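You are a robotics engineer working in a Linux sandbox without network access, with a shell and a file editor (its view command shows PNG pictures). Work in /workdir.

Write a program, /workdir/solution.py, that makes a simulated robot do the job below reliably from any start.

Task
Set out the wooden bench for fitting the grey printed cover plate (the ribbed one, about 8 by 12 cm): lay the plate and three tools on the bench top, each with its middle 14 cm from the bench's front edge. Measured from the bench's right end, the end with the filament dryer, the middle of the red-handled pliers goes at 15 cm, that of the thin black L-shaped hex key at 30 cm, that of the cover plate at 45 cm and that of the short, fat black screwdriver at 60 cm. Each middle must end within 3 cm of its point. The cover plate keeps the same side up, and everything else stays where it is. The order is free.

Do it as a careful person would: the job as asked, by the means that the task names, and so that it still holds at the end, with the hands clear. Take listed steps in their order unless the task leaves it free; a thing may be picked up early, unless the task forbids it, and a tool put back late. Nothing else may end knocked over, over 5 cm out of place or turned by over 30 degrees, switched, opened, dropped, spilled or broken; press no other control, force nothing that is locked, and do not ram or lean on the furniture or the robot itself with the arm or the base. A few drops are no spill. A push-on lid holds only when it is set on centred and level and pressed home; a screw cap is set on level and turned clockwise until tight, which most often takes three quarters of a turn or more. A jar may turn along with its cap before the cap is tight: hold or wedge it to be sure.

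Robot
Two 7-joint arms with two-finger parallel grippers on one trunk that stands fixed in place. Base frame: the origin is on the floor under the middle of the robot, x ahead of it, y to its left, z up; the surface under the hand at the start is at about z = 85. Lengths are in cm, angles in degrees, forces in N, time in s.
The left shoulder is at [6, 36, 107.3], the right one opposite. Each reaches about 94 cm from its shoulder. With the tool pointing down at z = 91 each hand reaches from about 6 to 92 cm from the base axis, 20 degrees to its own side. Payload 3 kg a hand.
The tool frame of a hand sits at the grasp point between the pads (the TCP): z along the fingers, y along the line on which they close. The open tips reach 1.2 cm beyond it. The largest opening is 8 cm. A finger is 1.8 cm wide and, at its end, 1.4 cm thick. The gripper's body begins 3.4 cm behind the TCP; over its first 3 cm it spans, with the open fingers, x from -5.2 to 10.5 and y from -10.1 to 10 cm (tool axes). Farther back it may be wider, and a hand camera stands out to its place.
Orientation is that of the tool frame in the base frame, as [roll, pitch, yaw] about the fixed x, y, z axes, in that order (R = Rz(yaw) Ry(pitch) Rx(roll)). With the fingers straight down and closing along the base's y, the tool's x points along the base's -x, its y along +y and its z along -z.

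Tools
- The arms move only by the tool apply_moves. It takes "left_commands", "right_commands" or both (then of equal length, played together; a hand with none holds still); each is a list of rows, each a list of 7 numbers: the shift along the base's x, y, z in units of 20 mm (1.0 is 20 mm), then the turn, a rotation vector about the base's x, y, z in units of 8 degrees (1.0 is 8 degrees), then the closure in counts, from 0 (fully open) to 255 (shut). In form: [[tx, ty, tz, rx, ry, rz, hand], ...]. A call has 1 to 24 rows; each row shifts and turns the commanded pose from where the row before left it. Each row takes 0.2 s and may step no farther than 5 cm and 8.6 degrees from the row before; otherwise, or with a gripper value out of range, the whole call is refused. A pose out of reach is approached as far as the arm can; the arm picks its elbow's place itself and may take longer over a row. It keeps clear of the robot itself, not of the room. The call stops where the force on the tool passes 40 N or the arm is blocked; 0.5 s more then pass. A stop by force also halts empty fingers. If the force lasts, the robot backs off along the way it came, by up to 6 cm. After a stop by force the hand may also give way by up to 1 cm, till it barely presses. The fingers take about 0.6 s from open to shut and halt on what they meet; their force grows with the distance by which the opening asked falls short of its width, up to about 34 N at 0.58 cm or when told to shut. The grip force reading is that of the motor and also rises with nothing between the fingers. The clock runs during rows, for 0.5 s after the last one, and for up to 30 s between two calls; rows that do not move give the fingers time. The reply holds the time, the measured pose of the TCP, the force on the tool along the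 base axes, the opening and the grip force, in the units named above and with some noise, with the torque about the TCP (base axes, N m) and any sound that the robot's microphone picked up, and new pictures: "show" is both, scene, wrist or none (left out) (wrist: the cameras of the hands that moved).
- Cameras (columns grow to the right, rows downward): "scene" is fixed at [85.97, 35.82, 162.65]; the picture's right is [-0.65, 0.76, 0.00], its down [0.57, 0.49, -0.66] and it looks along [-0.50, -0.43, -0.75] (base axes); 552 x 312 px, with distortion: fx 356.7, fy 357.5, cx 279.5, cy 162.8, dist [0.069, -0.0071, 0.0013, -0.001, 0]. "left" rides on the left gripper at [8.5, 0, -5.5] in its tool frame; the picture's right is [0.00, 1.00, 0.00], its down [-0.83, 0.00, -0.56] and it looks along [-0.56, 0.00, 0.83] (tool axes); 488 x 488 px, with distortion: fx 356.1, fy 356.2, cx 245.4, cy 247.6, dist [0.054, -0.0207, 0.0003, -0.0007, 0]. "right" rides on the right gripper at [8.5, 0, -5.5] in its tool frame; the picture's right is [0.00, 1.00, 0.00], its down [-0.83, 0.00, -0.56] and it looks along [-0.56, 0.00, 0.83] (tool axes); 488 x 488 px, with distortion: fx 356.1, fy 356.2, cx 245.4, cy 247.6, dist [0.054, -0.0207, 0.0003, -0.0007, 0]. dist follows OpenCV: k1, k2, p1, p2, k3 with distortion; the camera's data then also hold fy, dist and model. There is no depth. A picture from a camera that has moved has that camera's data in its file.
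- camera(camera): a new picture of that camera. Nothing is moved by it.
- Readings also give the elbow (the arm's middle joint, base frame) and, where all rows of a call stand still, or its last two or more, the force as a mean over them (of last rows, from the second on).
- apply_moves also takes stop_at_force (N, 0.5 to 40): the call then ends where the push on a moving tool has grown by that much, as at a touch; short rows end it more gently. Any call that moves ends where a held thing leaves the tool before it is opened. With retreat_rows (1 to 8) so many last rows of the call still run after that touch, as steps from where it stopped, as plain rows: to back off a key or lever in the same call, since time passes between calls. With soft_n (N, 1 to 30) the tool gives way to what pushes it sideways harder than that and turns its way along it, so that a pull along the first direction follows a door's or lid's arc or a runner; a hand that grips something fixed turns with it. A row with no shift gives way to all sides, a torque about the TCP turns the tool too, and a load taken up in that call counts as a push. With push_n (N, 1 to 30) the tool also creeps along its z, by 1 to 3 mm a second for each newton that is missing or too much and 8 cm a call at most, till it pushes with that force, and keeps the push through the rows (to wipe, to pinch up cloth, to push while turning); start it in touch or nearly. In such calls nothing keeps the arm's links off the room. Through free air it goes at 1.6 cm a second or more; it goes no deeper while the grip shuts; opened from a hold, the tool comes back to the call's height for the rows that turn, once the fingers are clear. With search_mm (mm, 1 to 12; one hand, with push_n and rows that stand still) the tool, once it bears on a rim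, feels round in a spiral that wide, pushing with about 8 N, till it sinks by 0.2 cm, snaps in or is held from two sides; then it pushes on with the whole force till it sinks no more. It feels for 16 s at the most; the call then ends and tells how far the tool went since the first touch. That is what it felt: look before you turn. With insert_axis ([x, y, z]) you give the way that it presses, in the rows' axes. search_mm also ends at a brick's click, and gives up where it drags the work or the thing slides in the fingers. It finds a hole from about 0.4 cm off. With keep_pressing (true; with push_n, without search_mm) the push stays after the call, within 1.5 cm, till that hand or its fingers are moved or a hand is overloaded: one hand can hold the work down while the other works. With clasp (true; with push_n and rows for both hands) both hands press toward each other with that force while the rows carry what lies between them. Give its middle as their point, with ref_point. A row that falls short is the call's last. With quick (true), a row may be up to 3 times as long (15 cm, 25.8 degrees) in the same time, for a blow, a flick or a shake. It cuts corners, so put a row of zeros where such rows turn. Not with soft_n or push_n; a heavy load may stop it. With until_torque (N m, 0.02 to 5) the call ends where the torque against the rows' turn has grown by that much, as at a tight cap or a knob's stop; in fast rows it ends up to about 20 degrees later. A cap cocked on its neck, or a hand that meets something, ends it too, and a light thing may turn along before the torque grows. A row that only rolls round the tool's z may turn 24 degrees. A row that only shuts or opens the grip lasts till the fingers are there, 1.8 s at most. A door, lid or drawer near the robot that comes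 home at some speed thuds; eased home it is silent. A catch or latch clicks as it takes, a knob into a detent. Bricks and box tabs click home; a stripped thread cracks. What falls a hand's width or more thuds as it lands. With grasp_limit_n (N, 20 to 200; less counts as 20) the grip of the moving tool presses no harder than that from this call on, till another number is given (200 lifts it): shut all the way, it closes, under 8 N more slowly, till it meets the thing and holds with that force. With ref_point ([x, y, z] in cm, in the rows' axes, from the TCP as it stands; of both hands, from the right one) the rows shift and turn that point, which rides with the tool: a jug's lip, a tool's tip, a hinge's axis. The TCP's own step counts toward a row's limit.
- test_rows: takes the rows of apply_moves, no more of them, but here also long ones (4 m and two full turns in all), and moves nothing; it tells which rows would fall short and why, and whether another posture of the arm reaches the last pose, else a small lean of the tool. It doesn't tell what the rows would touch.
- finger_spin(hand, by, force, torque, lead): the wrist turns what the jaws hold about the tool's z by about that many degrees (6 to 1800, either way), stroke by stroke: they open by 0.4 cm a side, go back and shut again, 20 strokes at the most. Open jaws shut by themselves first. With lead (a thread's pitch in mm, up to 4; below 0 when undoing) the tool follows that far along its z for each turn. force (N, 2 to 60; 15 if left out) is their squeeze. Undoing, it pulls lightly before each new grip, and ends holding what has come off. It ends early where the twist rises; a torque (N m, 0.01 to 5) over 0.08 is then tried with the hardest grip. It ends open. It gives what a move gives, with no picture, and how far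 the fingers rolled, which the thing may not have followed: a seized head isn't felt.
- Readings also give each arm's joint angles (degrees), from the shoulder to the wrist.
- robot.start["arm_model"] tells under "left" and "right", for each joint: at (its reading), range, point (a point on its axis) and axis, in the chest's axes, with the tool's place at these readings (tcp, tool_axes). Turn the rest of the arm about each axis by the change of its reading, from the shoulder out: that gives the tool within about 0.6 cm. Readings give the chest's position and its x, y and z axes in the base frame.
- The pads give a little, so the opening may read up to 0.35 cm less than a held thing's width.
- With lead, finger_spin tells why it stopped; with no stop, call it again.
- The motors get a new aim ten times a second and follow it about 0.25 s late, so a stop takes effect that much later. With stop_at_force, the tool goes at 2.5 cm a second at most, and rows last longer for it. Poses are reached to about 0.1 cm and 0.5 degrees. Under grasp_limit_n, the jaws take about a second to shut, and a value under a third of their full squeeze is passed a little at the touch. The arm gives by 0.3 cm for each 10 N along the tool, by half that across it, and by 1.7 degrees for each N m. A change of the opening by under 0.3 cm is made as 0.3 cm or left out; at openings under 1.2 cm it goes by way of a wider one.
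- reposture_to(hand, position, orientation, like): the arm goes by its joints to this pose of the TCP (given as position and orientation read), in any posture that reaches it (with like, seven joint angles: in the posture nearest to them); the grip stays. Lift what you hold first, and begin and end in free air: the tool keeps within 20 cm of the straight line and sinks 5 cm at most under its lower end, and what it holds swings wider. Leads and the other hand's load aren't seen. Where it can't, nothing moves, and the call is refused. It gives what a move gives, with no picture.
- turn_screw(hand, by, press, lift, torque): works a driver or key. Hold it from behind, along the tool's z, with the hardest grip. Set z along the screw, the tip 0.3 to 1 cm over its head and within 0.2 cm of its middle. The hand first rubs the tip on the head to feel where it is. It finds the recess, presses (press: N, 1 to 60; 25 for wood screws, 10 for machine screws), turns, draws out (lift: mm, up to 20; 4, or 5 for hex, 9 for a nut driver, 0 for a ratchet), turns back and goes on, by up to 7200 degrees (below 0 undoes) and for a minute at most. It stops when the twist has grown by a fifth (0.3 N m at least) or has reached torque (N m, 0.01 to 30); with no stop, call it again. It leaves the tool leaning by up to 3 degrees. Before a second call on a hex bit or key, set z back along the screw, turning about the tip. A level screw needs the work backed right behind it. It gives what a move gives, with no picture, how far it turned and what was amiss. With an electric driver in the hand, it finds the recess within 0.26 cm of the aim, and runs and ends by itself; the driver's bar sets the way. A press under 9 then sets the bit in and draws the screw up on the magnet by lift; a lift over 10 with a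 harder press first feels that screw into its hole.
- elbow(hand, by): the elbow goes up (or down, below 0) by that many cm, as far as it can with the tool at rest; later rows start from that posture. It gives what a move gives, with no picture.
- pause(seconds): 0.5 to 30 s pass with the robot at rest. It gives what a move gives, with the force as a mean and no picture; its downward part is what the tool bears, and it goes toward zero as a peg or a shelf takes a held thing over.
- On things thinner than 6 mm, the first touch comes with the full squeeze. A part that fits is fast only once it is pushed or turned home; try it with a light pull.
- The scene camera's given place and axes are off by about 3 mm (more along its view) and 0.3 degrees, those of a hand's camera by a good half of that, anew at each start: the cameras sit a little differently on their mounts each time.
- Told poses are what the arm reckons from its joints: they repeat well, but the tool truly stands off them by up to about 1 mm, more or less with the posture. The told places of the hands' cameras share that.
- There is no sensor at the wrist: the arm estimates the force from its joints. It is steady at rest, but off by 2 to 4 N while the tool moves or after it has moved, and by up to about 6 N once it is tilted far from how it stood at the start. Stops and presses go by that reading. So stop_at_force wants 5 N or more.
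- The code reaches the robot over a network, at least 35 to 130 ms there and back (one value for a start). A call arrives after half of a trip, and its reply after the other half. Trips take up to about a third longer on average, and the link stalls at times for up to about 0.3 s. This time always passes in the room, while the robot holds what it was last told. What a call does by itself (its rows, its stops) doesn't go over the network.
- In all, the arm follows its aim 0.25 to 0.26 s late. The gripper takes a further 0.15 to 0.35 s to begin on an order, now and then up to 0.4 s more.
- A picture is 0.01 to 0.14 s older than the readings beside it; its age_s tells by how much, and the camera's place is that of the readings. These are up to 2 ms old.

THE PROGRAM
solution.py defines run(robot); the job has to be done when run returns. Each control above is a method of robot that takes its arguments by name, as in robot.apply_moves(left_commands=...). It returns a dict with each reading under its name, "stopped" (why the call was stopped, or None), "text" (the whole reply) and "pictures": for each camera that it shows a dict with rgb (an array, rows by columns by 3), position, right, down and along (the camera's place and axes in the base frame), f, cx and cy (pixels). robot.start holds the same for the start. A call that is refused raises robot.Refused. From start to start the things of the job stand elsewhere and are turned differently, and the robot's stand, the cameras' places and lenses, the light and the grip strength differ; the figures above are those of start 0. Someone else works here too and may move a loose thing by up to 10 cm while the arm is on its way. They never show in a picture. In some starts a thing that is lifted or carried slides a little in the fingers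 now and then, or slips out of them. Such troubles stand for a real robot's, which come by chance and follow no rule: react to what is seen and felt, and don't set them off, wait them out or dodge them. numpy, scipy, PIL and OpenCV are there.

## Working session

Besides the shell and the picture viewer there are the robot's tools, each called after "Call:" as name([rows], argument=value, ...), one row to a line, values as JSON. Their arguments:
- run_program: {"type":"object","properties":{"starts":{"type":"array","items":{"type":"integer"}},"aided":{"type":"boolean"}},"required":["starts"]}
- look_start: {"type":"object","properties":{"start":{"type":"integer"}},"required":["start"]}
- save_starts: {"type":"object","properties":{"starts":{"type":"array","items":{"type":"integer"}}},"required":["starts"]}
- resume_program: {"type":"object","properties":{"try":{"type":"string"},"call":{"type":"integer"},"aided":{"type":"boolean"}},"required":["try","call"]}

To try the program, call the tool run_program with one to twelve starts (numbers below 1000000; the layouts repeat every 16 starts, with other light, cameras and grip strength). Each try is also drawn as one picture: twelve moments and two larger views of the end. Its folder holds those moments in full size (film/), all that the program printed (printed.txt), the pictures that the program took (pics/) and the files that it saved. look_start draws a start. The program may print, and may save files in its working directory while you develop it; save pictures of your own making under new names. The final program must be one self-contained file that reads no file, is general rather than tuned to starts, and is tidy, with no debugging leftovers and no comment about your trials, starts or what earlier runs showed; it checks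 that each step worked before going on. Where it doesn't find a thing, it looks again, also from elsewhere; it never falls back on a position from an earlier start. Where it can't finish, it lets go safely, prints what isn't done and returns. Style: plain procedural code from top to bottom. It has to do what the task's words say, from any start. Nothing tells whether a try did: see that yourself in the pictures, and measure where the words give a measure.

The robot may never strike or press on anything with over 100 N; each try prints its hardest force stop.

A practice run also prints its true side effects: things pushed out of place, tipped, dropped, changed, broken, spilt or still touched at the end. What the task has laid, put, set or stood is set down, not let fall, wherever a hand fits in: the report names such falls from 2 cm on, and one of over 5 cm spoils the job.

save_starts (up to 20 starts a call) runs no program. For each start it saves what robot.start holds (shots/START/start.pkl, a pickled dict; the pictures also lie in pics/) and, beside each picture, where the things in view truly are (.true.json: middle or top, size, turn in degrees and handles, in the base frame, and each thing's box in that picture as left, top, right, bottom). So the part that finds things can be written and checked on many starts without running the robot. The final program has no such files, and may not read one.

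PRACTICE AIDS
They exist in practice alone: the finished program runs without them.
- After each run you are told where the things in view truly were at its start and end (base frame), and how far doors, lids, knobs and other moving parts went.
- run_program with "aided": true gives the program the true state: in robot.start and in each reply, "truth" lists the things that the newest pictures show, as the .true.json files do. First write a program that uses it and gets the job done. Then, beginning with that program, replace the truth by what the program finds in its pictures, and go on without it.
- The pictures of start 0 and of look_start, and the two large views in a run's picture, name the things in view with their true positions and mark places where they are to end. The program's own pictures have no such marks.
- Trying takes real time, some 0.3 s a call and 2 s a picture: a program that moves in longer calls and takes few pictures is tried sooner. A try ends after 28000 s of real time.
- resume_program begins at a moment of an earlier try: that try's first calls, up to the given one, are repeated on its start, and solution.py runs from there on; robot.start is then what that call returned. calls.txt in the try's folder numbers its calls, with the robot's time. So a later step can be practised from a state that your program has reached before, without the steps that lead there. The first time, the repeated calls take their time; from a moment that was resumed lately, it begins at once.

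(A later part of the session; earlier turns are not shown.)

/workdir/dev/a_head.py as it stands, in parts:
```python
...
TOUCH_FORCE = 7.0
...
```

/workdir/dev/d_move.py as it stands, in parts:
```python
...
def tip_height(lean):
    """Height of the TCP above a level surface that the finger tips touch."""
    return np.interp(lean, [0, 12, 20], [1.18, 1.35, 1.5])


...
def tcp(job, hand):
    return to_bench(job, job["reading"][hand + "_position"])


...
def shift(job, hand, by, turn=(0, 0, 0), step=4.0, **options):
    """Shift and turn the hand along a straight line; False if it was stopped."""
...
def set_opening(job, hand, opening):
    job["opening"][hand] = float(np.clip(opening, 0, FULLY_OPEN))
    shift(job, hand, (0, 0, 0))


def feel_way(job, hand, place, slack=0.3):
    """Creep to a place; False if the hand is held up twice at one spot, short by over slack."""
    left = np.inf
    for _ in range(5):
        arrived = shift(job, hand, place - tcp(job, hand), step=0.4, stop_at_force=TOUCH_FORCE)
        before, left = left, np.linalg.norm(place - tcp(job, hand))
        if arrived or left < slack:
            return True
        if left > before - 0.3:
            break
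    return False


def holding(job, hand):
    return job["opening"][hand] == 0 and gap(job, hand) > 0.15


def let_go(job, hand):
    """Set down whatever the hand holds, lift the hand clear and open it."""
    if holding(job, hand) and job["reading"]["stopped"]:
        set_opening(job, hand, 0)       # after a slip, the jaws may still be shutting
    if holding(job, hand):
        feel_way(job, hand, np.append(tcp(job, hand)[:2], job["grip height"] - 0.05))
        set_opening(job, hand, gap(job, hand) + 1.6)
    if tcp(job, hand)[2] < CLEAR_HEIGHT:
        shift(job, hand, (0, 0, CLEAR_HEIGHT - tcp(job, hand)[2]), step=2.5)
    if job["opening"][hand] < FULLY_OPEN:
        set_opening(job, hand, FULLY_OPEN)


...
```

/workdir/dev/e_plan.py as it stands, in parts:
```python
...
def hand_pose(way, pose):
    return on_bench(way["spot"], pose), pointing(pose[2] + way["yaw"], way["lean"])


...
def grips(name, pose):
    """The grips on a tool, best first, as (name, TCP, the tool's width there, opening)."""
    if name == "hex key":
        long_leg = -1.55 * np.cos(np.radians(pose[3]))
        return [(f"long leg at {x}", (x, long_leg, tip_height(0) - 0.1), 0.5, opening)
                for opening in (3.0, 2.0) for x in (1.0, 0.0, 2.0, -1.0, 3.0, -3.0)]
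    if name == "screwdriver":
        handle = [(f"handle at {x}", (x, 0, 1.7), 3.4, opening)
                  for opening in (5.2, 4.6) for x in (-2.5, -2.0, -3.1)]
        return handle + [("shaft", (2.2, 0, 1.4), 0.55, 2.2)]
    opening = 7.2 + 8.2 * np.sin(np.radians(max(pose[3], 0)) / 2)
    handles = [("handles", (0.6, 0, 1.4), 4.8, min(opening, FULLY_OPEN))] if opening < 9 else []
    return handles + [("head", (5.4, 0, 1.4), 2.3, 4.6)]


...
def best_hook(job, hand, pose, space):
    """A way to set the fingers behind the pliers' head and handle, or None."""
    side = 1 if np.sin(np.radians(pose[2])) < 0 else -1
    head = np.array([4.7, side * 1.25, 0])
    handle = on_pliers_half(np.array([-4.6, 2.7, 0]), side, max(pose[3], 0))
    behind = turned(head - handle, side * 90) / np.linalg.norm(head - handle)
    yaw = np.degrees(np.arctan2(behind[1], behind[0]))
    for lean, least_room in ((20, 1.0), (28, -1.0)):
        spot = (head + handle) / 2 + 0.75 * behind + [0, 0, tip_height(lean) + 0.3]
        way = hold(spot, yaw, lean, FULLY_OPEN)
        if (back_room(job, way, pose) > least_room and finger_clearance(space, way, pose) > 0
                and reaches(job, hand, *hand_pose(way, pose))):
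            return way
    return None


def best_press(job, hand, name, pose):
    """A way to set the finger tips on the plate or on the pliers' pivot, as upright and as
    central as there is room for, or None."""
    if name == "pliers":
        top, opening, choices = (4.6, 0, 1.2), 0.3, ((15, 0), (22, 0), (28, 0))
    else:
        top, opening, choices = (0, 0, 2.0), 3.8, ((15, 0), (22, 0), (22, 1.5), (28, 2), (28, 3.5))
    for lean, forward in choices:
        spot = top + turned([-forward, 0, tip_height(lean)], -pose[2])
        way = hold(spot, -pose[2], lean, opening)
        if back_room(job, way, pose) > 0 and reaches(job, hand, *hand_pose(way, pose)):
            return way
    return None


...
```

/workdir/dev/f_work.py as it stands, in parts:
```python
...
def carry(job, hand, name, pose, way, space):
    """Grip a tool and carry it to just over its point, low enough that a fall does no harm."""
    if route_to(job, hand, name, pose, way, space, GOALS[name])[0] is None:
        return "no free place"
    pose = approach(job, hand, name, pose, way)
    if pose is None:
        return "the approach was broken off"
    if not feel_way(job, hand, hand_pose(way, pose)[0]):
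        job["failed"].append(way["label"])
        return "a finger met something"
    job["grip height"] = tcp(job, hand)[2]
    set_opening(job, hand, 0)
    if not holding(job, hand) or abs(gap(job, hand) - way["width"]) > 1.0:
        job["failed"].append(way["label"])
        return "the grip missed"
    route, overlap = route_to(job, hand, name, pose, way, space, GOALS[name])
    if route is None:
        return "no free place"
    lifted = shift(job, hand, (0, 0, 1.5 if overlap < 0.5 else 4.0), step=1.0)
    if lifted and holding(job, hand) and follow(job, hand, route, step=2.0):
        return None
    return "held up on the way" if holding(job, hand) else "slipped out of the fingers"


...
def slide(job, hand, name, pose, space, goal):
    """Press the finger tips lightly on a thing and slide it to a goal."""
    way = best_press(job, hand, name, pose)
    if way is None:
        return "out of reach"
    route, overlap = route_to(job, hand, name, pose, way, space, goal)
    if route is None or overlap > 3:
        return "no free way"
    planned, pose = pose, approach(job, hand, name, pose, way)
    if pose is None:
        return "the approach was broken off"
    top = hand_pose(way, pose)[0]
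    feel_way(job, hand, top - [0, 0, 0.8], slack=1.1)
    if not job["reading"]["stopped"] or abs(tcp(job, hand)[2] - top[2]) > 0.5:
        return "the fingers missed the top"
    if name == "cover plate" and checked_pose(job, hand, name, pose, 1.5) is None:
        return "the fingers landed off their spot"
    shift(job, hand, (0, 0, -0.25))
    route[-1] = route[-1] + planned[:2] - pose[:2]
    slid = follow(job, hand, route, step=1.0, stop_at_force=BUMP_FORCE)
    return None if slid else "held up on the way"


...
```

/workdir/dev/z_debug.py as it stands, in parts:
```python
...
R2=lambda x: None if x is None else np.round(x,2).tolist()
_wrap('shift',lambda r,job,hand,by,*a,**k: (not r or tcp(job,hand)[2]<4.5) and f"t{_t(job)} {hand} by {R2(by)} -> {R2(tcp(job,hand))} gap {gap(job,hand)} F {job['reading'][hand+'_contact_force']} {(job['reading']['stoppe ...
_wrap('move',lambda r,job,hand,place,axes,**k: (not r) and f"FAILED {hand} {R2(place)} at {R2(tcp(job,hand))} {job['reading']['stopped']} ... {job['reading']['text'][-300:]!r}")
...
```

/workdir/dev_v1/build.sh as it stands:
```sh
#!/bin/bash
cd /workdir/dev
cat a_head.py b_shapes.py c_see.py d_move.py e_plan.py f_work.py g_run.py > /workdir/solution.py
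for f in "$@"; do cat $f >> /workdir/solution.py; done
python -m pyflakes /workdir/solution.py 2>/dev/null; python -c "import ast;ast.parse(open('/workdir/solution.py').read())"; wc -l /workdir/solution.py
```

```bash
cd /workdir/dev; python - <<'E'
def sub(p,a,b):
    s=open(p).read(); assert s.count(a)==1,(p,a,s.count(a)); open(p,'w').write(s.replace(a,b))
sub('d_move.py','[1.18, 1.35, 1.5]','[1.22, 1.35, 1.5]')
sub('d_move.py','''def feel_way(job, hand, place, slack=0.3):
    """Creep to a place; False if the hand is held up twice at one spot, short by over slack."""
''','''def feel_way(job, hand, place):
    """Creep to a place; False if the hand is held up twice at one spot on the way."""
''')
sub('d_move.py','if arrived or left < slack:','if arrived or left < 0.3:')
sub('d_move.py','''def holding(job, hand):
''','''def touch(job, hand, place):
    """Lower the finger tips gently onto a surface; False unless they meet it about at place."""
    if not feel_way(job, hand, place + [0, 0, 0.6]):
        return False
    for _ in range(3):
        sink = place - [0, 0, 0.8] - tcp(job, hand)
        if shift(job, hand, sink, step=0.1, stop_at_force=TOUCH_FORCE):
            break
        if tcp(job, hand)[2] < place[2] + 0.25:
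            return tcp(job, hand)[2] > place[2] - 0.5
    return False


def holding(job, hand):
''')
sub('d_move.py','''    if holding(job, hand) and job["reading"]["stopped"]:
        set_opening(job, hand, 0)       # after a slip, the jaws may still be shutting
''','')
sub('d_move.py','job["grip height"] - 0.05))','job["grip height"]))')
sub('e_plan.py','tip_height(0) - 0.1), 0.5, opening)','tip_height(0)), 0.5, opening)')
sub('e_plan.py','0.75 * behind','1.15 * behind')
sub('f_work.py','''    if not feel_way(job, hand, hand_pose(way, pose)[0]):
        job["failed"].append(way["label"])
''','''    place = hand_pose(way, pose)[0]
    if name == "hex key":       # so thin that the tips must be just off the bench
        down = touch(job, hand, place) and shift(job, hand, (0, 0, 0.05))
    else:
        down = feel_way(job, hand, place)
    if not down:
        job["failed"].append(way["label"])
''')
sub('f_work.py','''        return None
    return "held up on the way" if holding''','''        return None
    set_opening(job, hand, 0)       # after a slip, the jaws may still be shutting
    return "held up on the way" if holding''')
sub('f_work.py','''    top = hand_pose(way, pose)[0]
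    feel_way(job, hand, top - [0, 0, 0.8], slack=1.1)
    if not job["reading"]["stopped"] or abs(tcp(job, hand)[2] - top[2]) > 0.5:
''','''    if not touch(job, hand, hand_pose(way, pose)[0]):
''')
sub('e_plan.py','(4.6, 0, 1.2), 0.3','(4.6, 0, 1.1), 0.3')
sub('z_debug.py',"""{(job['reading']['stopped'] or '')[:90]}""","""{(job['reading']['stopped'] or '')[:90 if 'limit' not in (job['reading']['stopped'] or '') else 400]}""")
E
./build.sh z_debug.py
```

```text
874 /workdir/solution.py
```

Call:
run_program(starts=[32,34,44,37])

```text
start 32: the program ran to its end; ended at 250 s after 153 calls; force stops 0; side effects: none; picture: runs/014_start32/film.png
truly, at the start (base frame, cm): pliers middle [60.1, -18.7, 85.8], turned -82.0 degrees; finishing bench top top [58.0, 46.0, 85.0], turned -90.0 degrees; grey printed cover plate middle [58.3, -3.2, 86.0], turned 0.0 degrees; stubby screwdriver middle [53.5, 23.7, 86.6], turned -90.0 degrees; hex key middle [38.2, 28.8, 85.2], turned 0.0 degrees; insert press handle middle [82.2, 27.5, 104.9], slid to -0.0 (shut 0.0, open 6.0); brass insert of the green block middle [61.5, 25.0, 86.6], slid to 0.0 (shut 0.0, open 0.6); brass insert of the white block middle [62.0, 33.0, 86.6], slid to 0.0 (shut 0.0, open 0.6); heater lead middle [81.9, 19.5, 106.5]; green printed block middle [61.5, 25.0, 85.7], turned -90.0 degrees; dryer dial middle [69.4, -20.0, 88.7], turned to -35.0 degrees (shut -35.0, open 35.0); white printed block middle [62.0, 33.0, 85.7], turned -90.0 degrees; brass insert of the grey block middle [62.5, 17.0, 86.6], slid to 0.0 (shut 0.0, open 0.6); orange desiccant cartridge middle [62.0, -36.0, 86.5], turned -30.0 degrees; grey printed block middle [62.5, 17.0, 85.7], turned -90.0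 degrees; dryer start key middle [69.6, -35.0, 88.8], slid to -0.0 (shut 0.0, open 0.3)
truly, at the end (base frame, cm): pliers middle [43.3, -29.5, 85.8], turned -92.0 degrees; finishing bench top top [58.0, 46.0, 85.0], turned -90.0 degrees; grey printed cover plate middle [44.2, 1.3, 86.0], turned 0.0 degrees; stubby screwdriver middle [44.6, 16.5, 86.6], turned -85.0 degrees; hex key middle [44.3, -13.7, 85.2], turned 0.0 degrees; heater lead middle [81.9, 19.5, 106.5]; brass insert of the green block middle [61.5, 25.0, 86.6], slid to 0.0 (shut 0.0, open 0.6); insert press handle middle [82.2, 27.5, 104.9], slid to -0.0 (shut 0.0, open 6.0); green printed block middle [61.5, 25.0, 85.7], turned -90.0 degrees; brass insert of the grey block middle [62.5, 17.0, 86.6], slid to 0.0 (shut 0.0, open 0.6); brass insert of the white block middle [62.0, 33.0, 86.6], slid to 0.0 (shut 0.0, open 0.6); dryer dial middle [69.4, -20.0, 88.7], turned to -35.0 degrees (shut -35.0, open 35.0); grey printed block middle [62.5, 17.0, 85.7], turned -90.0 degrees; white printed block middle [62.0, 33.0, 85.7], turned -90.0 degrees; orange desiccant cartridge middle [62.0, -36.0, 86.5], turned -30.0 degrees; dryer start key middle [69.6, -35.0, 88.8], slid to -0.0 (shut 0.0, open 0.3)
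truly, parts that move: insert press handle slides from 0 (shut) to 60 (open) mm: -0 at the start, -0 to -0 on the way, -0 at the end; brass insert of the green block slides from 0 (shut) to 6 (open) mm: 0 at the start, 0 to 0 on the way, 0 at the end; brass insert of the white block slides from 0 (shut) to 6 (open) mm: 0 at the start, 0 to 0 on the way, 0 at the end; dryer dial turns from -35 (shut) to 35 (open) degrees: -35 at the start, -35 to -35 on the way, -35 at the end; brass insert of the grey block slides from 0 (shut) to 6 (open) mm: 0 at the start, 0 to 0 on the way, 0 at the end; dryer start key slides from 0 (shut) to 3 (open) mm: -0 at the start, -0 to -0 on the way, -0 at the end; insert press switch turns from -35 (shut) to 35 (open) degrees: -35 at the start, -35 to -35 on the way, -35 at the end; dryer lid turns from 0 (shut) to 100 (open) degrees: -0 at the start, -0 to -0 on the way, -0 at the end
No longer in the same place: pliers.
Attempt 1 at the pliers: the approach was broken off.
Attempt 1 at the hex key: slipped out of the fingers.
Done: pliers, last seen 0.7 cm from the goal.
Done: hex key, last seen 0.2 cm from the goal.
Done: screwdriver, last seen 0.3 cm from the goal.
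Done: cover plate, last seen 0.3 cm from the goal.

start 34: the program ran to its end; ended at 184 s after 113 calls; force stops 0; side effects: none; picture: runs/014_start34/film.png
truly, at the start (base frame, cm): pliers middle [76.8, -20.2, 85.8], turned -82.0 degrees; finishing bench top top [73.0, 46.0, 85.0], turned -90.0 degrees; grey printed cover plate middle [71.3, -3.8, 86.0], turned 0.0 degrees; stubby screwdriver middle [69.1, 10.9, 86.6], turned -90.0 degrees; hex key middle [53.1, 28.0, 85.2], turned 0.0 degrees; orange desiccant cartridge middle [77.0, -36.0, 86.5], turned -30.0 degrees; dryer start key middle [84.6, -35.0, 88.8], slid to -0.0 (shut 0.0, open 0.3); dryer dial middle [84.4, -20.0, 88.7], turned to -35.0 degrees (shut -35.0, open 35.0); brass insert of the green block middle [76.5, 25.0, 86.6], slid to 0.0 (shut 0.0, open 0.6); brass insert of the grey block middle [77.5, 17.0, 86.6], slid to 0.0 (shut 0.0, open 0.6); green printed block middle [76.5, 25.0, 85.7], turned -90.0 degrees; grey printed block middle [77.5, 17.0, 85.7], turned -90.0 degrees; brass insert of the white block middle [77.0, 33.0, 86.6], slid to 0.0 (shut 0.0, open 0.6); white printed block middle [77.0, 33.0, 85.7], turned -90.0 degrees; dryer lid middle [100.6, -27.1, 98.2], turned to -0.0 degrees (shut 0.0, open 100.0); sanding block middle [79.0, 6.0, 86.5], turned -5.0 degrees
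truly, at the end (base frame, cm): pliers middle [58.2, -28.5, 85.8], turned -81.0 degrees; finishing bench top top [73.0, 46.0, 85.0], turned -90.0 degrees; grey printed cover plate middle [59.1, 1.3, 86.0], turned 0.0 degrees; stubby screwdriver middle [59.0, 16.3, 86.6], turned -91.0 degrees; hex key middle [58.4, -13.7, 85.2], turned -1.0 degrees; brass insert of the green block middle [76.5, 25.0, 86.6], slid to 0.0 (shut 0.0, open 0.6); heater lead middle [96.9, 19.5, 106.5]; insert press handle middle [97.2, 27.4, 104.9], slid to -0.0 (shut 0.0, open 6.0); green printed block middle [76.5, 25.0, 85.7], turned -90.0 degrees; brass insert of the grey block middle [77.5, 17.0, 86.6], slid to 0.0 (shut 0.0, open 0.6); brass insert of the white block middle [77.0, 33.0, 86.6], slid to 0.0 (shut 0.0, open 0.6); grey printed block middle [77.5, 17.0, 85.7], turned -90.0 degrees; white printed block middle [77.0, 33.0, 85.7], turned -90.0 degrees; dryer dial middle [84.4, -20.0, 88.7], turned to -35.0 degrees (shut -35.0, open 35.0); orange desiccant cartridge middle [77.0, -36.0, 86.5], turned -30.0 degrees; dryer start key middle [84.6, -35.0, 88.8], slid to -0.0 (shut 0.0, open 0.3)
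truly, parts that move: dryer start key slides from 0 (shut) to 3 (open) mm: -0 at the start, -0 to -0 on the way, -0 at the end; dryer dial turns from -35 (shut) to 35 (open) degrees: -35 at the start, -35 to -35 on the way, -35 at the end; brass insert of the green block slides from 0 (shut) to 6 (open) mm: 0 at the start, 0 to 0 on the way, 0 at the end; brass insert of the grey block slides from 0 (shut) to 6 (open) mm: 0 at the start, 0 to 0 on the way, 0 at the end; brass insert of the white block slides from 0 (shut) to 6 (open) mm: 0 at the start, 0 to 0 on the way, 0 at the end; dryer lid turns from 0 (shut) to 100 (open) degrees: -0 at the start, -0 to -0 on the way, -0 at the end; insert press handle slides from 0 (shut) to 60 (open) mm: -0 at the start, -0 to -0 on the way, -0 at the end; insert press switch turns from -35 (shut) to 35 (open) degrees: -35 at the start, -35 to -35 on the way, -35 at the end
Done: pliers, last seen 0.3 cm from the goal.
Done: hex key, last seen 0.7 cm from the goal.
Done: screwdriver, last seen 0.2 cm from the goal.
Done: cover plate, last seen 0.2 cm from the goal.

start 44: the program ran to its end; ended at 252 s after 159 calls; force stops 0; side effects: none; picture: runs/014_start44/film.png
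truly, at the start (base frame, cm): pliers middle [78.6, -24.1, 85.8], turned -82.0 degrees; finishing bench top top [78.0, 41.0, 85.0], turned -90.0 degrees; grey printed cover plate middle [85.8, -8.2, 86.0], turned 0.0 degrees; stubby screwdriver middle [75.9, 17.7, 86.6], turned -90.0 degrees; hex key middle [58.9, 29.5, 85.2], turned 0.0 degrees; brass insert of the green block middle [81.5, 20.0, 86.6], slid to 0.0 (shut 0.0, open 0.6); green printed block middle [81.5, 20.0, 85.7], turned -90.0 degrees; brass insert of the grey block middle [82.5, 12.0, 86.6], slid to 0.0 (shut 0.0, open 0.6); brass insert of the white block middle [82.0, 28.0, 86.6], slid to 0.0 (shut 0.0, open 0.6); grey printed block middle [82.5, 12.0, 85.7], turned -90.0 degrees; white printed block middle [82.0, 28.0, 85.7], turned -90.0 degrees; heater lead middle [101.9, 14.5, 106.5]; insert press handle middle [102.2, 22.4, 104.9], slid to -0.0 (shut 0.0, open 6.0); sanding block middle [84.0, 1.0, 86.5], turned -5.0 degrees; support scrap middle [79.5, 42.3, 86.0], turned -97.0 degrees; yellow scrap tray middle [82.5, 41.5, 87.0], turned 0.0 degrees
truly, at the end (base frame, cm): pliers middle [63.2, -34.0, 85.8], turned -80.0 degrees; finishing bench top top [78.0, 41.0, 85.0], turned -90.0 degrees; grey printed cover plate middle [63.7, -3.6, 86.0], turned 0.0 degrees; stubby screwdriver middle [63.9, 11.4, 86.6], turned -91.0 degrees; hex key middle [63.9, -18.6, 85.2], turned -1.0 degrees; brass insert of the green block middle [81.5, 20.0, 86.6], slid to 0.0 (shut 0.0, open 0.6); heater lead middle [101.9, 14.5, 106.5]; green printed block middle [81.5, 20.0, 85.7], turned -90.0 degrees; insert press handle middle [102.2, 22.4, 104.9], slid to -0.0 (shut 0.0, open 6.0); brass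 insert of the grey block middle [82.5, 12.0, 86.6], slid to 0.0 (shut 0.0, open 0.6); brass insert of the white block middle [82.0, 28.0, 86.6], slid to 0.0 (shut 0.0, open 0.6); dryer dial middle [89.4, -25.0, 88.7], turned to -35.0 degrees (shut -35.0, open 35.0); grey printed block middle [82.5, 12.0, 85.7], turned -90.0 degrees; white printed block middle [82.0, 28.0, 85.7], turned -90.0 degrees; orange desiccant cartridge middle [82.0, -41.0, 86.5], turned -30.0 degrees; dryer start key middle [89.6, -40.0, 88.8], slid to -0.0 (shut 0.0, open 0.3)
truly, parts that move: brass insert of the green block slides from 0 (shut) to 6 (open) mm: 0 at the start, 0 to 0 on the way, 0 at the end; brass insert of the grey block slides from 0 (shut) to 6 (open) mm: 0 at the start, 0 to 0 on the way, 0 at the end; brass insert of the white block slides from 0 (shut) to 6 (open) mm: 0 at the start, 0 to 0 on the way, 0 at the end; insert press handle slides from 0 (shut) to 60 (open) mm: -0 at the start, -0 to -0 on the way, -0 at the end; dryer dial turns from -35 (shut) to 35 (open) degrees: -35 at the start, -35 to -35 on the way, -35 at the end; dryer start key slides from 0 (shut) to 3 (open) mm: -0 at the start, -0 to -0 on the way, -0 at the end; dryer lid turns from 0 (shut) to 100 (open) degrees: -0 at the start, -0 to -0 on the way, -0 at the end; insert press switch turns from -35 (shut) to 35 (open) degrees: -35 at the start, -35 to -35 on the way, -35 at the end
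Attempt 1 at the hex key: slipped out of the fingers.
Done: pliers, last seen 0.3 cm from the goal.
Done: hex key, last seen 0.2 cm from the goal.
Done: screwdriver, last seen 0.3 cm from the goal.
Done: cover plate, last seen 0.3 cm from the goal.

start 37: the program ran to its end; ended at 206 s after 126 calls; force stops 0; side effects: none; picture: runs/014_start37/film.png
truly, at the start (base frame, cm): pliers middle [79.5, -21.3, 85.8], turned -82.0 degrees; finishing bench top top [73.0, 46.0, 85.0], turned -90.0 degrees; grey printed cover plate middle [71.7, -3.2, 86.0], turned 0.0 degrees; stubby screwdriver middle [70.0, 22.3, 86.6], turned -90.0 degrees; hex key middle [55.0, 29.2, 85.2], turned 0.0 degrees; dryer dial middle [84.4, -20.0, 88.7], turned to -35.0 degrees (shut -35.0, open 35.0); brass insert of the green block middle [76.5, 25.0, 86.6], slid to 0.0 (shut 0.0, open 0.6); brass insert of the grey block middle [77.5, 17.0, 86.6], slid to 0.0 (shut 0.0, open 0.6); orange desiccant cartridge middle [77.0, -36.0, 86.5], turned -30.0 degrees; green printed block middle [76.5, 25.0, 85.7], turned -90.0 degrees; grey printed block middle [77.5, 17.0, 85.7], turned -90.0 degrees; dryer start key middle [84.6, -35.0, 88.8], slid to -0.0 (shut 0.0, open 0.3); brass insert of the white block middle [77.0, 33.0, 86.6], slid to 0.0 (shut 0.0, open 0.6); sanding block middle [79.0, 6.0, 86.5], turned -5.0 degrees; white printed block middle [77.0, 33.0, 85.7], turned -90.0 degrees; filament dryer plug middle [94.7, -4.0, 92.5], turned -90.0 degrees
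truly, at the end (base frame, cm): pliers middle [58.4, -29.3, 85.8], turned -81.0 degrees; finishing bench top top [73.0, 46.0, 85.0], turned -90.0 degrees; grey printed cover plate middle [58.7, 1.1, 86.0], turned 0.0 degrees; stubby screwdriver middle [59.0, 15.9, 86.6], turned -90.0 degrees; hex key middle [59.1, -14.1, 85.2], turned 3.0 degrees; brass insert of the green block middle [76.5, 25.0, 86.6], slid to 0.0 (shut 0.0, open 0.6); heater lead middle [96.9, 19.5, 106.5]; green printed block middle [76.5, 25.0, 85.7], turned -90.0 degrees; insert press handle middle [97.2, 27.4, 104.9], slid to -0.0 (shut 0.0, open 6.0); brass insert of the grey block middle [77.5, 17.0, 86.6], slid to 0.0 (shut 0.0, open 0.6); brass insert of the white block middle [77.0, 33.0, 86.6], slid to 0.0 (shut 0.0, open 0.6); grey printed block middle [77.5, 17.0, 85.7], turned -90.0 degrees; dryer dial middle [84.4, -20.0, 88.7], turned to -35.0 degrees (shut -35.0, open 35.0); white printed block middle [77.0, 33.0, 85.7], turned -90.0 degrees; orange desiccant cartridge middle [77.0, -36.0, 86.5], turned -30.0 degrees; dryer start key middle [84.6, -35.0, 88.8], slid to -0.0 (shut 0.0, open 0.3)
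truly, parts that move: dryer dial turns from -35 (shut) to 35 (open) degrees: -35 at the start, -35 to -35 on the way, -35 at the end; brass insert of the green block slides from 0 (shut) to 6 (open) mm: 0 at the start, 0 to 0 on the way, 0 at the end; brass insert of the grey block slides from 0 (shut) to 6 (open) mm: 0 at the start, 0 to 0 on the way, 0 at the end; dryer start key slides from 0 (shut) to 3 (open) mm: -0 at the start, -0 to -0 on the way, -0 at the end; brass insert of the white block slides from 0 (shut) to 6 (open) mm: 0 at the start, 0 to 0 on the way, 0 at the end; insert press handle slides from 0 (shut) to 60 (open) mm: -0 at the start, -0 to -0 on the way, -0 at the end; dryer lid turns from 0 (shut) to 100 (open) degrees: -0 at the start, -0 to -0 on the way, -0 at the end; insert press switch turns from -35 (shut) to 35 (open) degrees: -35 at the start, -35 to -35 on the way, -35 at the end
No longer in the same place: hex key.
Attempt 1 at the hex key: the approach was broken off.
Done: pliers, last seen 0.4 cm from the goal.
Done: hex key, last seen 0.1 cm from the goal.
Done: screwdriver, last seen 0.0 cm from the goal.
Done: cover plate, last seen 0.3 cm from the goal.
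```

```bash
cd /workdir; for s in 32 44 37; do echo "#### $s"; grep -E "shift|work_on|best_grip|best_hook|best_press|best_route" runs/014_start$s/log.txt | cut -c1-150 | grep -A14 -E "hex key spot|hook\] right spot|press\]" | head -64; done
```

```text
#### 32
  [best_hook] right spot [0.23, 3.11, 1.8] yaw 81 lean 20 open 8.0 clear 5.75 room 2.9
  [work_on] ==== right pliers: the approach was broken off
  [best_grip] right pliers spot [0.6, 0.0, 1.4] yaw -180 lean 0 open 8.0 clear 10.44 room 6.0
  [best_route] [[-9.88, -11.16]] overlap 0.00
  [shift] t44.4 right by [-0.08, -0.02, -2.02] -> [23.64, 25.59, 3.36] gap 8.0 F [-0.2, 0.9, 1.2] 
  [shift] t46.1 right by [-0.04, 0.07, -1.96] -> [23.59, 25.71, 1.44] gap 8.0 F [1.2, 0.0, 1.3] 
  [shift] t48.0 right by [0, 0, 0] -> [23.58, 25.69, 1.45] gap 4.97 F [1.6, -0.2, -0.8] 
  [best_route] [[-9.65, -11.25]] overlap 0.00
  [shift] t49.1 right by [0.0, 0.0, 1.5] -> [23.54, 25.69, 2.86] gap 4.97 F [0.5, 0.2, -3.9] 
  [shift] t51.4 right by [-9.65, -11.25, 0.0] -> [13.93, 14.37, 2.91] gap 4.96 F [2.0, 0.8, -3.5] 
  [work_on] ==== right pliers: None
  [shift] t52.8 right by [0.0, 0.0, -1.47] -> [13.93, 14.39, 1.43] gap 4.97 F [1.0, -0.5, -2.3] 
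  [shift] t53.8 right by [0, 0, 0] -> [13.91, 14.41, 1.44] gap 6.57 F [1.9, -0.3, -1.0] 
  [best_grip] left hex key spot [1.0, -1.55, 1.22] yaw -0 lean 0 open 3.0 clear 10.19 room 26.0
  [best_route] [[6.2, -42.41]] overlap 0.00
  [shift] t77.3 left by [0.0, 0.02, -2.02] -> [8.8, 70.8, 3.23] gap 3.02 F [0.7, 0.7, -1.1] 
  [shift] t78.8 left by [-0.01, 0.04, -1.41] -> [8.79, 70.89, 1.84] gap 3.02 F [0.5, 0.5, 1.0] 
  [shift] t81.3 left by [0.0, -0.05, -1.42] -> [8.78, 70.87, 1.22] gap 3.02 F [-0.2, 0.1, 0.3] stopped in row 10 (left hand): the force on the tool ch
  [shift] t82.2 left by [0.0, 0.0, 0.05] -> [8.78, 70.87, 1.22] gap 3.02 F [0.1, 0.3, 0.3] 
  [shift] t83.8 left by [0, 0, 0] -> [8.78, 70.87, 1.22] gap 0.46 F [-0.2, 0.2, 0.3] 
  [best_route] [[6.21, -42.39]] overlap 0.00
  [shift] t84.9 left by [0.0, 0.0, 1.5] -> [8.79, 70.87, 2.76] gap 0.46 F [-0.7, -1.4, -1.1] 
  [shift] t87.3 left by [6.21, -42.39, 0.0] -> [11.34, 52.84, 2.78] gap 0.0 F [-0.2, 0.8, -2.2] stopped in row 10 (left hand): the held thing left the
  [shift] t88.1 left by [0, 0, 0] -> [11.35, 52.83, 2.78] gap 0.0 F [-0.1, 0.7, -2.3] 
  [work_on] ==== left hex key: slipped out of the fingers
  [best_grip] right hex key spot [1.0, -1.55, 1.22] yaw 0 lean 0 open 3.0 clear 10.75 room 24.2
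  [best_route] [[4.45, -29.09]] overlap 0.00
  [shift] t114.3 right by [-0.03, -0.01, -1.95] -> [10.54, 57.57, 3.32] gap 2.99 F [-1.2, -0.8, 0.9] 
  [shift] t115.7 right by [0.0, -0.03, -1.5] -> [10.47, 57.49, 1.78] gap 2.99 F [-0.3, 1.0, 1.2] 
  [shift] t118.3 right by [0.07, 0.05, -1.36] -> [10.56, 57.52, 1.27] gap 2.99 F [-0.7, -0.1, 0.8] stopped in row 10 (right hand): the force on the to
  [shift] t119.1 right by [0.0, 0.0, 0.05] -> [10.55, 57.53, 1.27] gap 2.99 F [-0.8, 0.0, 1.1] 
  [shift] t120.5 right by [0, 0, 0] -> [10.55, 57.53, 1.27] gap 0.46 F [-0.7, 0.1, 1.0] 
  [best_route] [[4.49, -29.07]] overlap 0.00
  [shift] t121.6 right by [0.0, 0.0, 1.5] -> [10.53, 57.53, 2.78] gap 0.46 F [-0.5, -0.9, -3.1] 
  [shift] t125.2 right by [4.49, -29.07, 0.0] -> [15.14, 28.36, 2.82] gap 0.46 F [-1.9, 2.6, -3.3] 
  [work_on] ==== right hex key: None
  [shift] t126.7 right by [0.0, 0.0, -1.55] -> [15.1, 28.44, 1.25] gap 0.46 F [-3.4, 0.6, 4.2] 
  [shift] t127.9 right by [0, 0, 0] -> [15.09, 28.44, 1.26] gap 2.06 F [-1.1, 0.7, -0.7] 
  [best_grip] left screwdriver spot [-2.5, 0.0, 1.7] yaw -360 lean 0 open 5.2 clear 2.50 room 6.7
  [best_route] [[-9.15, -7.4]] overlap 0.00
--
  [best_press] right cover plate spot [0.0, 0.0, 3.41] yaw 0 lean 15 open 3.8
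  [best_route] [[0.0, -1.5], [-14.08, -1.5], [-14.08, 4.33]] overlap 0.00
  [shift] t224.2 right by [0.05, -0.02, -1.43] -> [28.3, 40.61, 3.99] gap 3.75 F [1.4, -0.2, 0.5] 
  [shift] t226.9 right by [-0.03, -0.03, -1.38] -> [28.29, 40.67, 3.46] gap 3.75 F [0.5, 0.6, 0.6] stopped in row 11 (right hand): the force on the to
  [shift] t228.1 right by [0.0, 0.0, -0.25] -> [28.34, 40.63, 3.46] gap 3.75 F [0.7, 0.2, 6.5] 
  [shift] t229.3 right by [0.0, -1.5, 0.0] -> [28.27, 39.25, 3.43] gap 3.74 F [0.0, 3.2, 4.9] 
  [shift] t235.6 right by [-14.08, 0.0, 0.0] -> [14.32, 39.12, 3.42] gap 3.75 F [5.2, 0.1, 7.4] 
  [shift] t238.7 right by [-0.19, 5.92, 0.0] -> [14.13, 45.04, 3.46] gap 3.75 F [0.9, -3.0, 6.1] 
  [work_on] ==== right cover plate: None
#### 44
  [best_hook] right spot [0.23, 3.11, 1.8] yaw 81 lean 20 open 8.0 clear 6.25 room 4.4
  [shift] t22.0 right by [0.67, 0.04, -2.04] -> [32.54, 24.92, 3.84] gap 8.0 F [0.6, -0.4, 1.4] 
  [shift] t23.7 right by [-0.02, -0.06, -2.04] -> [32.54, 24.87, 1.75] gap 8.0 F [0.9, -0.1, 1.8] 
  [best_route] [[-5.17, 0.0]] overlap 0.00
  [shift] t26.3 right by [-5.17, 0.0, 0.0] -> [27.34, 24.8, 1.75] gap 8.0 F [1.9, -0.7, 1.4] 
  [shift] t27.1 right by [0.5, 0.0, 0.0] -> [27.86, 24.83, 1.74] gap 8.0 F [0.2, -0.4, 1.2] 
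  [work_on] ==== right pliers: None
  [best_grip] right pliers spot [0.6, 0.0, 1.4] yaw -180 lean 0 open 7.2 clear 11.35 room 5.2
  [best_route] [[-10.6, -9.43]] overlap 0.00
  [shift] t51.2 right by [-0.03, 0.07, -2.03] -> [24.88, 24.15, 3.37] gap 7.2 F [0.3, -1.0, 0.5] 
  [shift] t52.8 right by [0.05, 0.03, -1.97] -> [24.94, 24.2, 1.37] gap 7.2 F [-0.4, -1.1, 1.2] 
  [shift] t54.6 right by [0, 0, 0] -> [24.92, 24.21, 1.37] gap 4.85 F [0.3, -0.8, 1.0] 
  [best_route] [[-10.84, -9.77]] overlap 0.00
  [shift] t55.6 right by [0.0, 0.0, 1.5] -> [24.91, 24.14, 2.85] gap 4.85 F [0.0, -2.4, -2.4] 
  [shift] t57.7 right by [-10.84, -9.77, 0.0] -> [14.04, 14.35, 2.82] gap 4.85 F [1.1, -1.4, -0.4] 
--
  [best_grip] left hex key spot [1.0, -1.55, 1.22] yaw 0 lean 0 open 3.0 clear 10.50 room 25.0
  [best_route] [[4.97, -42.14]] overlap 0.00
  [shift] t84.3 left by [0.01, -0.02, -2.03] -> [9.99, 76.69, 3.17] gap 3.02 F [0.3, 1.2, 1.2] 
  [shift] t85.7 left by [-0.01, -0.06, -1.35] -> [9.95, 76.62, 1.79] gap 3.02 F [1.5, 1.7, 1.7] 
  [shift] t88.4 left by [0.03, 0.01, -1.37] -> [9.95, 76.6, 1.24] gap 3.02 F [1.3, 2.1, 1.8] stopped in row 11 (left hand): the force on the tool chan
  [shift] t89.1 left by [0.0, 0.0, 0.05] -> [9.96, 76.6, 1.24] gap 3.02 F [1.2, 2.1, 2.1] 
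  [shift] t90.5 left by [0, 0, 0] -> [9.96, 76.6, 1.24] gap 0.48 F [1.2, 2.1, 1.9] 
  [best_route] [[5.02, -42.19]] overlap 0.00
  [shift] t91.6 left by [0.0, 0.0, 1.5] -> [9.92, 76.6, 2.76] gap 0.0 F [1.2, 0.3, 1.0] stopped in row 2 (left hand): the held thing left the tool; th
  [shift] t92.4 left by [0, 0, 0] -> [9.93, 76.6, 2.76] gap 0.0 F [1.2, 0.2, 1.0] 
  [work_on] ==== left hex key: slipped out of the fingers
  [best_grip] left hex key spot [1.0, -1.55, 1.22] yaw 0 lean 0 open 3.0 clear 10.50 room 25.0
  [best_route] [[4.95, -42.36]] overlap 0.00
  [shift] t115.3 left by [-0.01, 0.04, -2.09] -> [10.01, 76.79, 3.17] gap 3.04 F [1.5, 1.4, 0.3] 
  [shift] t116.7 left by [-0.02, -0.04, -1.35] -> [9.96, 76.72, 1.81] gap 3.04 F [-0.5, 0.0, 0.6] 
  [shift] t119.3 left by [0.03, 0.03, -1.39] -> [9.97, 76.79, 1.23] gap 3.04 F [-0.9, 0.7, 0.9] stopped in row 10 (left hand): the force on the tool c
  [shift] t120.0 left by [0.0, 0.0, 0.05] -> [9.97, 76.78, 1.23] gap 3.04 F [-0.7, 0.7, 1.0] 
  [shift] t121.3 left by [0, 0, 0] -> [9.97, 76.79, 1.23] gap 0.48 F [-0.6, 0.9, 0.9] 
  [best_route] [[5.0, -42.3]] overlap 0.00
  [shift] t122.3 left by [0.0, 0.0, 1.5] -> [9.94, 76.77, 2.79] gap 0.48 F [-0.7, 0.5, 0.6] 
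  [shift] t127.3 left by [5.0, -42.3, 0.0] -> [14.99, 34.6, 2.8] gap 0.48 F [-0.1, 1.5, 0.4] 
  [work_on] ==== left hex key: None
  [shift] t128.6 left by [0.0, 0.0, -1.57] -> [15.03, 34.56, 1.22] gap 0.48 F [1.3, 0.5, 1.1] 
  [shift] t129.8 left by [0, 0, 0] -> [15.03, 34.56, 1.22] gap 2.1 F [1.5, 0.5, 1.3] 
  [best_grip] right hex key spot [1.0, -1.55, 1.22] yaw 0 lean 0 open 3.0 clear 8.00 room 20.1
  [best_route] [[0.04, -6.14]] overlap 0.00
  [shift] t153.8 right by [0.06, 0.04, -1.96] -> [15.14, 34.6, 3.2] gap 2.96 F [-0.2, -1.7, 0.0] 
  [shift] t155.2 right by [-0.03, -0.03, -1.38] -> [15.1, 34.55, 1.86] gap 2.96 F [-1.4, -2.3, 2.0] 
  [shift] t158.1 right by [0.01, 0.02, -1.44] -> [15.09, 34.56, 1.22] gap 2.96 F [-0.2, -2.3, 1.1] stopped in row 12 (right hand): the force on the to
  [shift] t158.8 right by [0.0, 0.0, 0.05] -> [15.1, 34.56, 1.22] gap 2.96 F [-0.4, -2.3, 1.1] 
  [shift] t160.0 right by [0, 0, 0] -> [15.1, 34.56, 1.22] gap 0.48 F [-0.4, -2.2, 1.0] 
  [best_route] [[-0.14, -6.13]] overlap 0.00
  [shift] t160.9 right by [0.0, 0.0, 1.5] -> [15.09, 34.54, 2.75] gap 0.48 F [1.2, 0.2, 1.7] 
  [shift] t162.3 right by [-0.14, -6.13, 0.0] -> [15.0, 28.46, 2.74] gap 0.57 F [-1.0, -1.0, -1.0] 
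  [work_on] ==== right hex key: None
  [shift] t162.8 right by [0.0, 0.0, -1.52] -> [15.03, 28.41, 2.62] gap 0.0 F [-1.1, -0.5, -0.3] stopped in row 1 (right hand): the held thing left th
  [shift] t164.2 right by [-0.03, 0.05, -1.4] -> [15.0, 28.43, 1.73] gap 0.0 F [0.4, -1.9, 1.0] stopped in row 4 (right hand): the force on the tool c
  [shift] t165.3 right by [0.0, 0.03, -0.51] -> [14.99, 28.42, 1.72] gap 0.0 F [0.8, -0.7, 1.9] stopped in row 2 (right hand): the force on the tool c
  [shift] t166.2 right by [0, 0, 0] -> [14.97, 28.42, 1.69] gap 1.6 F [0.3, -1.2, 1.2] 
--
  [best_press] right cover plate spot [0.0, 0.0, 3.5] yaw -0 lean 22 open 3.8
  [best_route] [[0.0, -1.5], [-21.9, -1.5], [-21.9, 4.46]] overlap 0.00
  [shift] t224.5 right by [0.03, 0.01, -1.39] -> [35.97, 40.37, 4.09] gap 3.76 F [-0.5, -1.7, 1.6] 
  [shift] t227.3 right by [0.07, 0.04, -1.39] -> [36.14, 40.38, 3.45] gap 3.76 F [-0.1, -3.1, 1.0] stopped in row 11 (right hand): the force on the to
  [shift] t228.2 right by [0.0, 0.0, -0.25] -> [36.11, 40.43, 3.45] gap 3.76 F [-0.8, -3.0, 4.9] 
  [shift] t229.3 right by [0.0, -1.5, 0.0] -> [36.09, 38.96, 3.44] gap 3.74 F [-0.1, 0.0, 5.5] 
  [shift] t238.7 right by [-21.9, 0.0, 0.0] -> [14.14, 38.91, 3.45] gap 3.76 F [2.2, -3.0, 7.8] 
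  [shift] t241.7 right by [-0.14, 6.09, 0.0] -> [14.01, 44.97, 3.45] gap 3.76 F [1.2, -2.4, 6.0] 
#### 37
  [best_hook] right spot [0.23, 3.11, 1.8] yaw 81 lean 28 open 8.0 clear 1.50 room -0.7
  [shift] t22.5 right by [0.93, 0.08, -2.0] -> [38.63, 23.0, 3.77] gap 8.0 F [-1.2, 1.9, 3.4] 
  [shift] t24.1 right by [-0.03, -0.02, -1.97] -> [38.55, 23.03, 1.9] gap 8.0 F [0.8, 1.1, 4.5] 
  [best_route] [[-11.25, 0.0]] overlap 0.00
  [shift] t29.3 right by [-11.25, 0.0, 0.0] -> [27.26, 22.98, 1.9] gap 8.0 F [0.3, 2.2, 2.8] 
  [shift] t30.1 right by [0.5, 0.0, 0.0] -> [27.81, 23.0, 1.84] gap 8.0 F [0.3, 2.0, 4.9] 
  [work_on] ==== right pliers: None
  [best_grip] right pliers spot [0.6, 0.0, 1.4] yaw -180 lean 0 open 7.2 clear 9.55 room 5.1
  [best_route] [[-10.75, -7.41]] overlap 0.00
  [shift] t55.0 right by [-0.04, -0.15, -2.01] -> [24.48, 22.35, 3.4] gap 7.2 F [0.2, 2.0, 2.1] 
  [shift] t56.8 right by [0.12, 0.0, -2.0] -> [24.62, 22.36, 1.4] gap 7.2 F [1.8, 1.4, 2.3] 
  [shift] t58.7 right by [0, 0, 0] -> [24.62, 22.36, 1.4] gap 4.86 F [1.6, 1.3, 2.3] 
  [best_route] [[-10.5, -7.94]] overlap 0.00
  [shift] t59.7 right by [0.0, 0.0, 1.5] -> [24.61, 22.4, 2.96] gap 4.86 F [0.0, 2.0, 0.5] 
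  [shift] t61.6 right by [-10.5, -7.94, 0.0] -> [14.16, 14.42, 2.92] gap 4.83 F [1.5, 2.3, 1.1] 
--
  [best_grip] left hex key spot [1.0, -1.55, 1.22] yaw 0 lean 0 open 3.0 clear 10.75 room 24.0
  [best_route] [[3.99, -43.31]] overlap 0.00
  [work_on] ==== left hex key: the approach was broken off
  [best_grip] left hex key spot [1.0, -1.55, 1.22] yaw 0 lean 0 open 3.0 clear 7.34 room 19.4
  [best_route] [[-0.49, -40.6]] overlap 0.00
  [shift] t107.4 left by [-0.05, 0.01, -2.08] -> [15.54, 69.18, 3.12] gap 3.01 F [0.9, -2.6, 0.2] 
  [shift] t108.8 left by [0.02, -0.06, -1.3] -> [15.51, 69.1, 1.86] gap 3.01 F [0.9, -0.4, 0.5] 
  [shift] t111.5 left by [0.05, 0.01, -1.44] -> [15.5, 69.1, 1.22] gap 3.01 F [1.9, -1.7, 1.5] stopped in row 11 (left hand): the force on the tool ch
  [shift] t112.2 left by [0.0, 0.0, 0.05] -> [15.5, 69.1, 1.22] gap 3.01 F [1.8, -1.7, 1.6] 
  [shift] t113.4 left by [0, 0, 0] -> [15.5, 69.11, 1.22] gap 0.48 F [0.7, -1.1, 0.1] 
  [best_route] [[-0.48, -40.61]] overlap 0.00
  [shift] t114.5 left by [0.0, 0.0, 1.5] -> [15.49, 69.1, 2.79] gap 0.48 F [2.6, -1.5, 0.2] 
  [shift] t119.4 left by [-0.48, -40.61, 0.0] -> [15.11, 28.56, 2.76] gap 0.48 F [2.3, -3.4, -0.4] 
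  [work_on] ==== left hex key: None
  [shift] t120.8 left by [0.0, 0.0, -1.54] -> [15.1, 28.54, 1.22] gap 0.48 F [2.6, -4.6, 0.4] 
  [shift] t122.0 left by [0, 0, 0] -> [15.1, 28.54, 1.22] gap 2.08 F [2.5, -4.7, 0.9] 
  [best_grip] left screwdriver spot [-2.5, 0.0, 1.7] yaw -360 lean 0 open 5.2 clear 1.00 room 5.2
  [best_route] [[-10.91, -6.46]] overlap 0.00
--
  [best_press] right cover plate spot [0.0, 0.0, 3.41] yaw -0 lean 15 open 3.8
  [best_route] [[-12.83, 0.0], [-12.83, 4.24]] overlap 0.00
  [shift] t184.0 right by [0.1, -0.02, -1.38] -> [26.91, 40.71, 3.99] gap 3.84 F [1.2, 1.0, 1.4] 
  [shift] t187.0 right by [-0.03, 0.06, -1.38] -> [26.94, 40.75, 3.4] gap 3.84 F [1.3, 1.1, 2.5] stopped in row 12 (right hand): the force on the tool
  [shift] t187.9 right by [0.0, 0.0, -0.25] -> [26.95, 40.75, 3.4] gap 3.84 F [0.7, 0.8, 5.8] 
  [shift] t193.7 right by [-12.83, 0.0, 0.0] -> [14.09, 40.78, 3.38] gap 3.84 F [3.1, 0.8, 8.5] 
  [shift] t196.0 right by [-0.06, 4.23, 0.0] -> [14.02, 44.97, 3.42] gap 3.84 F [0.5, -2.8, 9.1] 
  [work_on] ==== right cover plate: None
```

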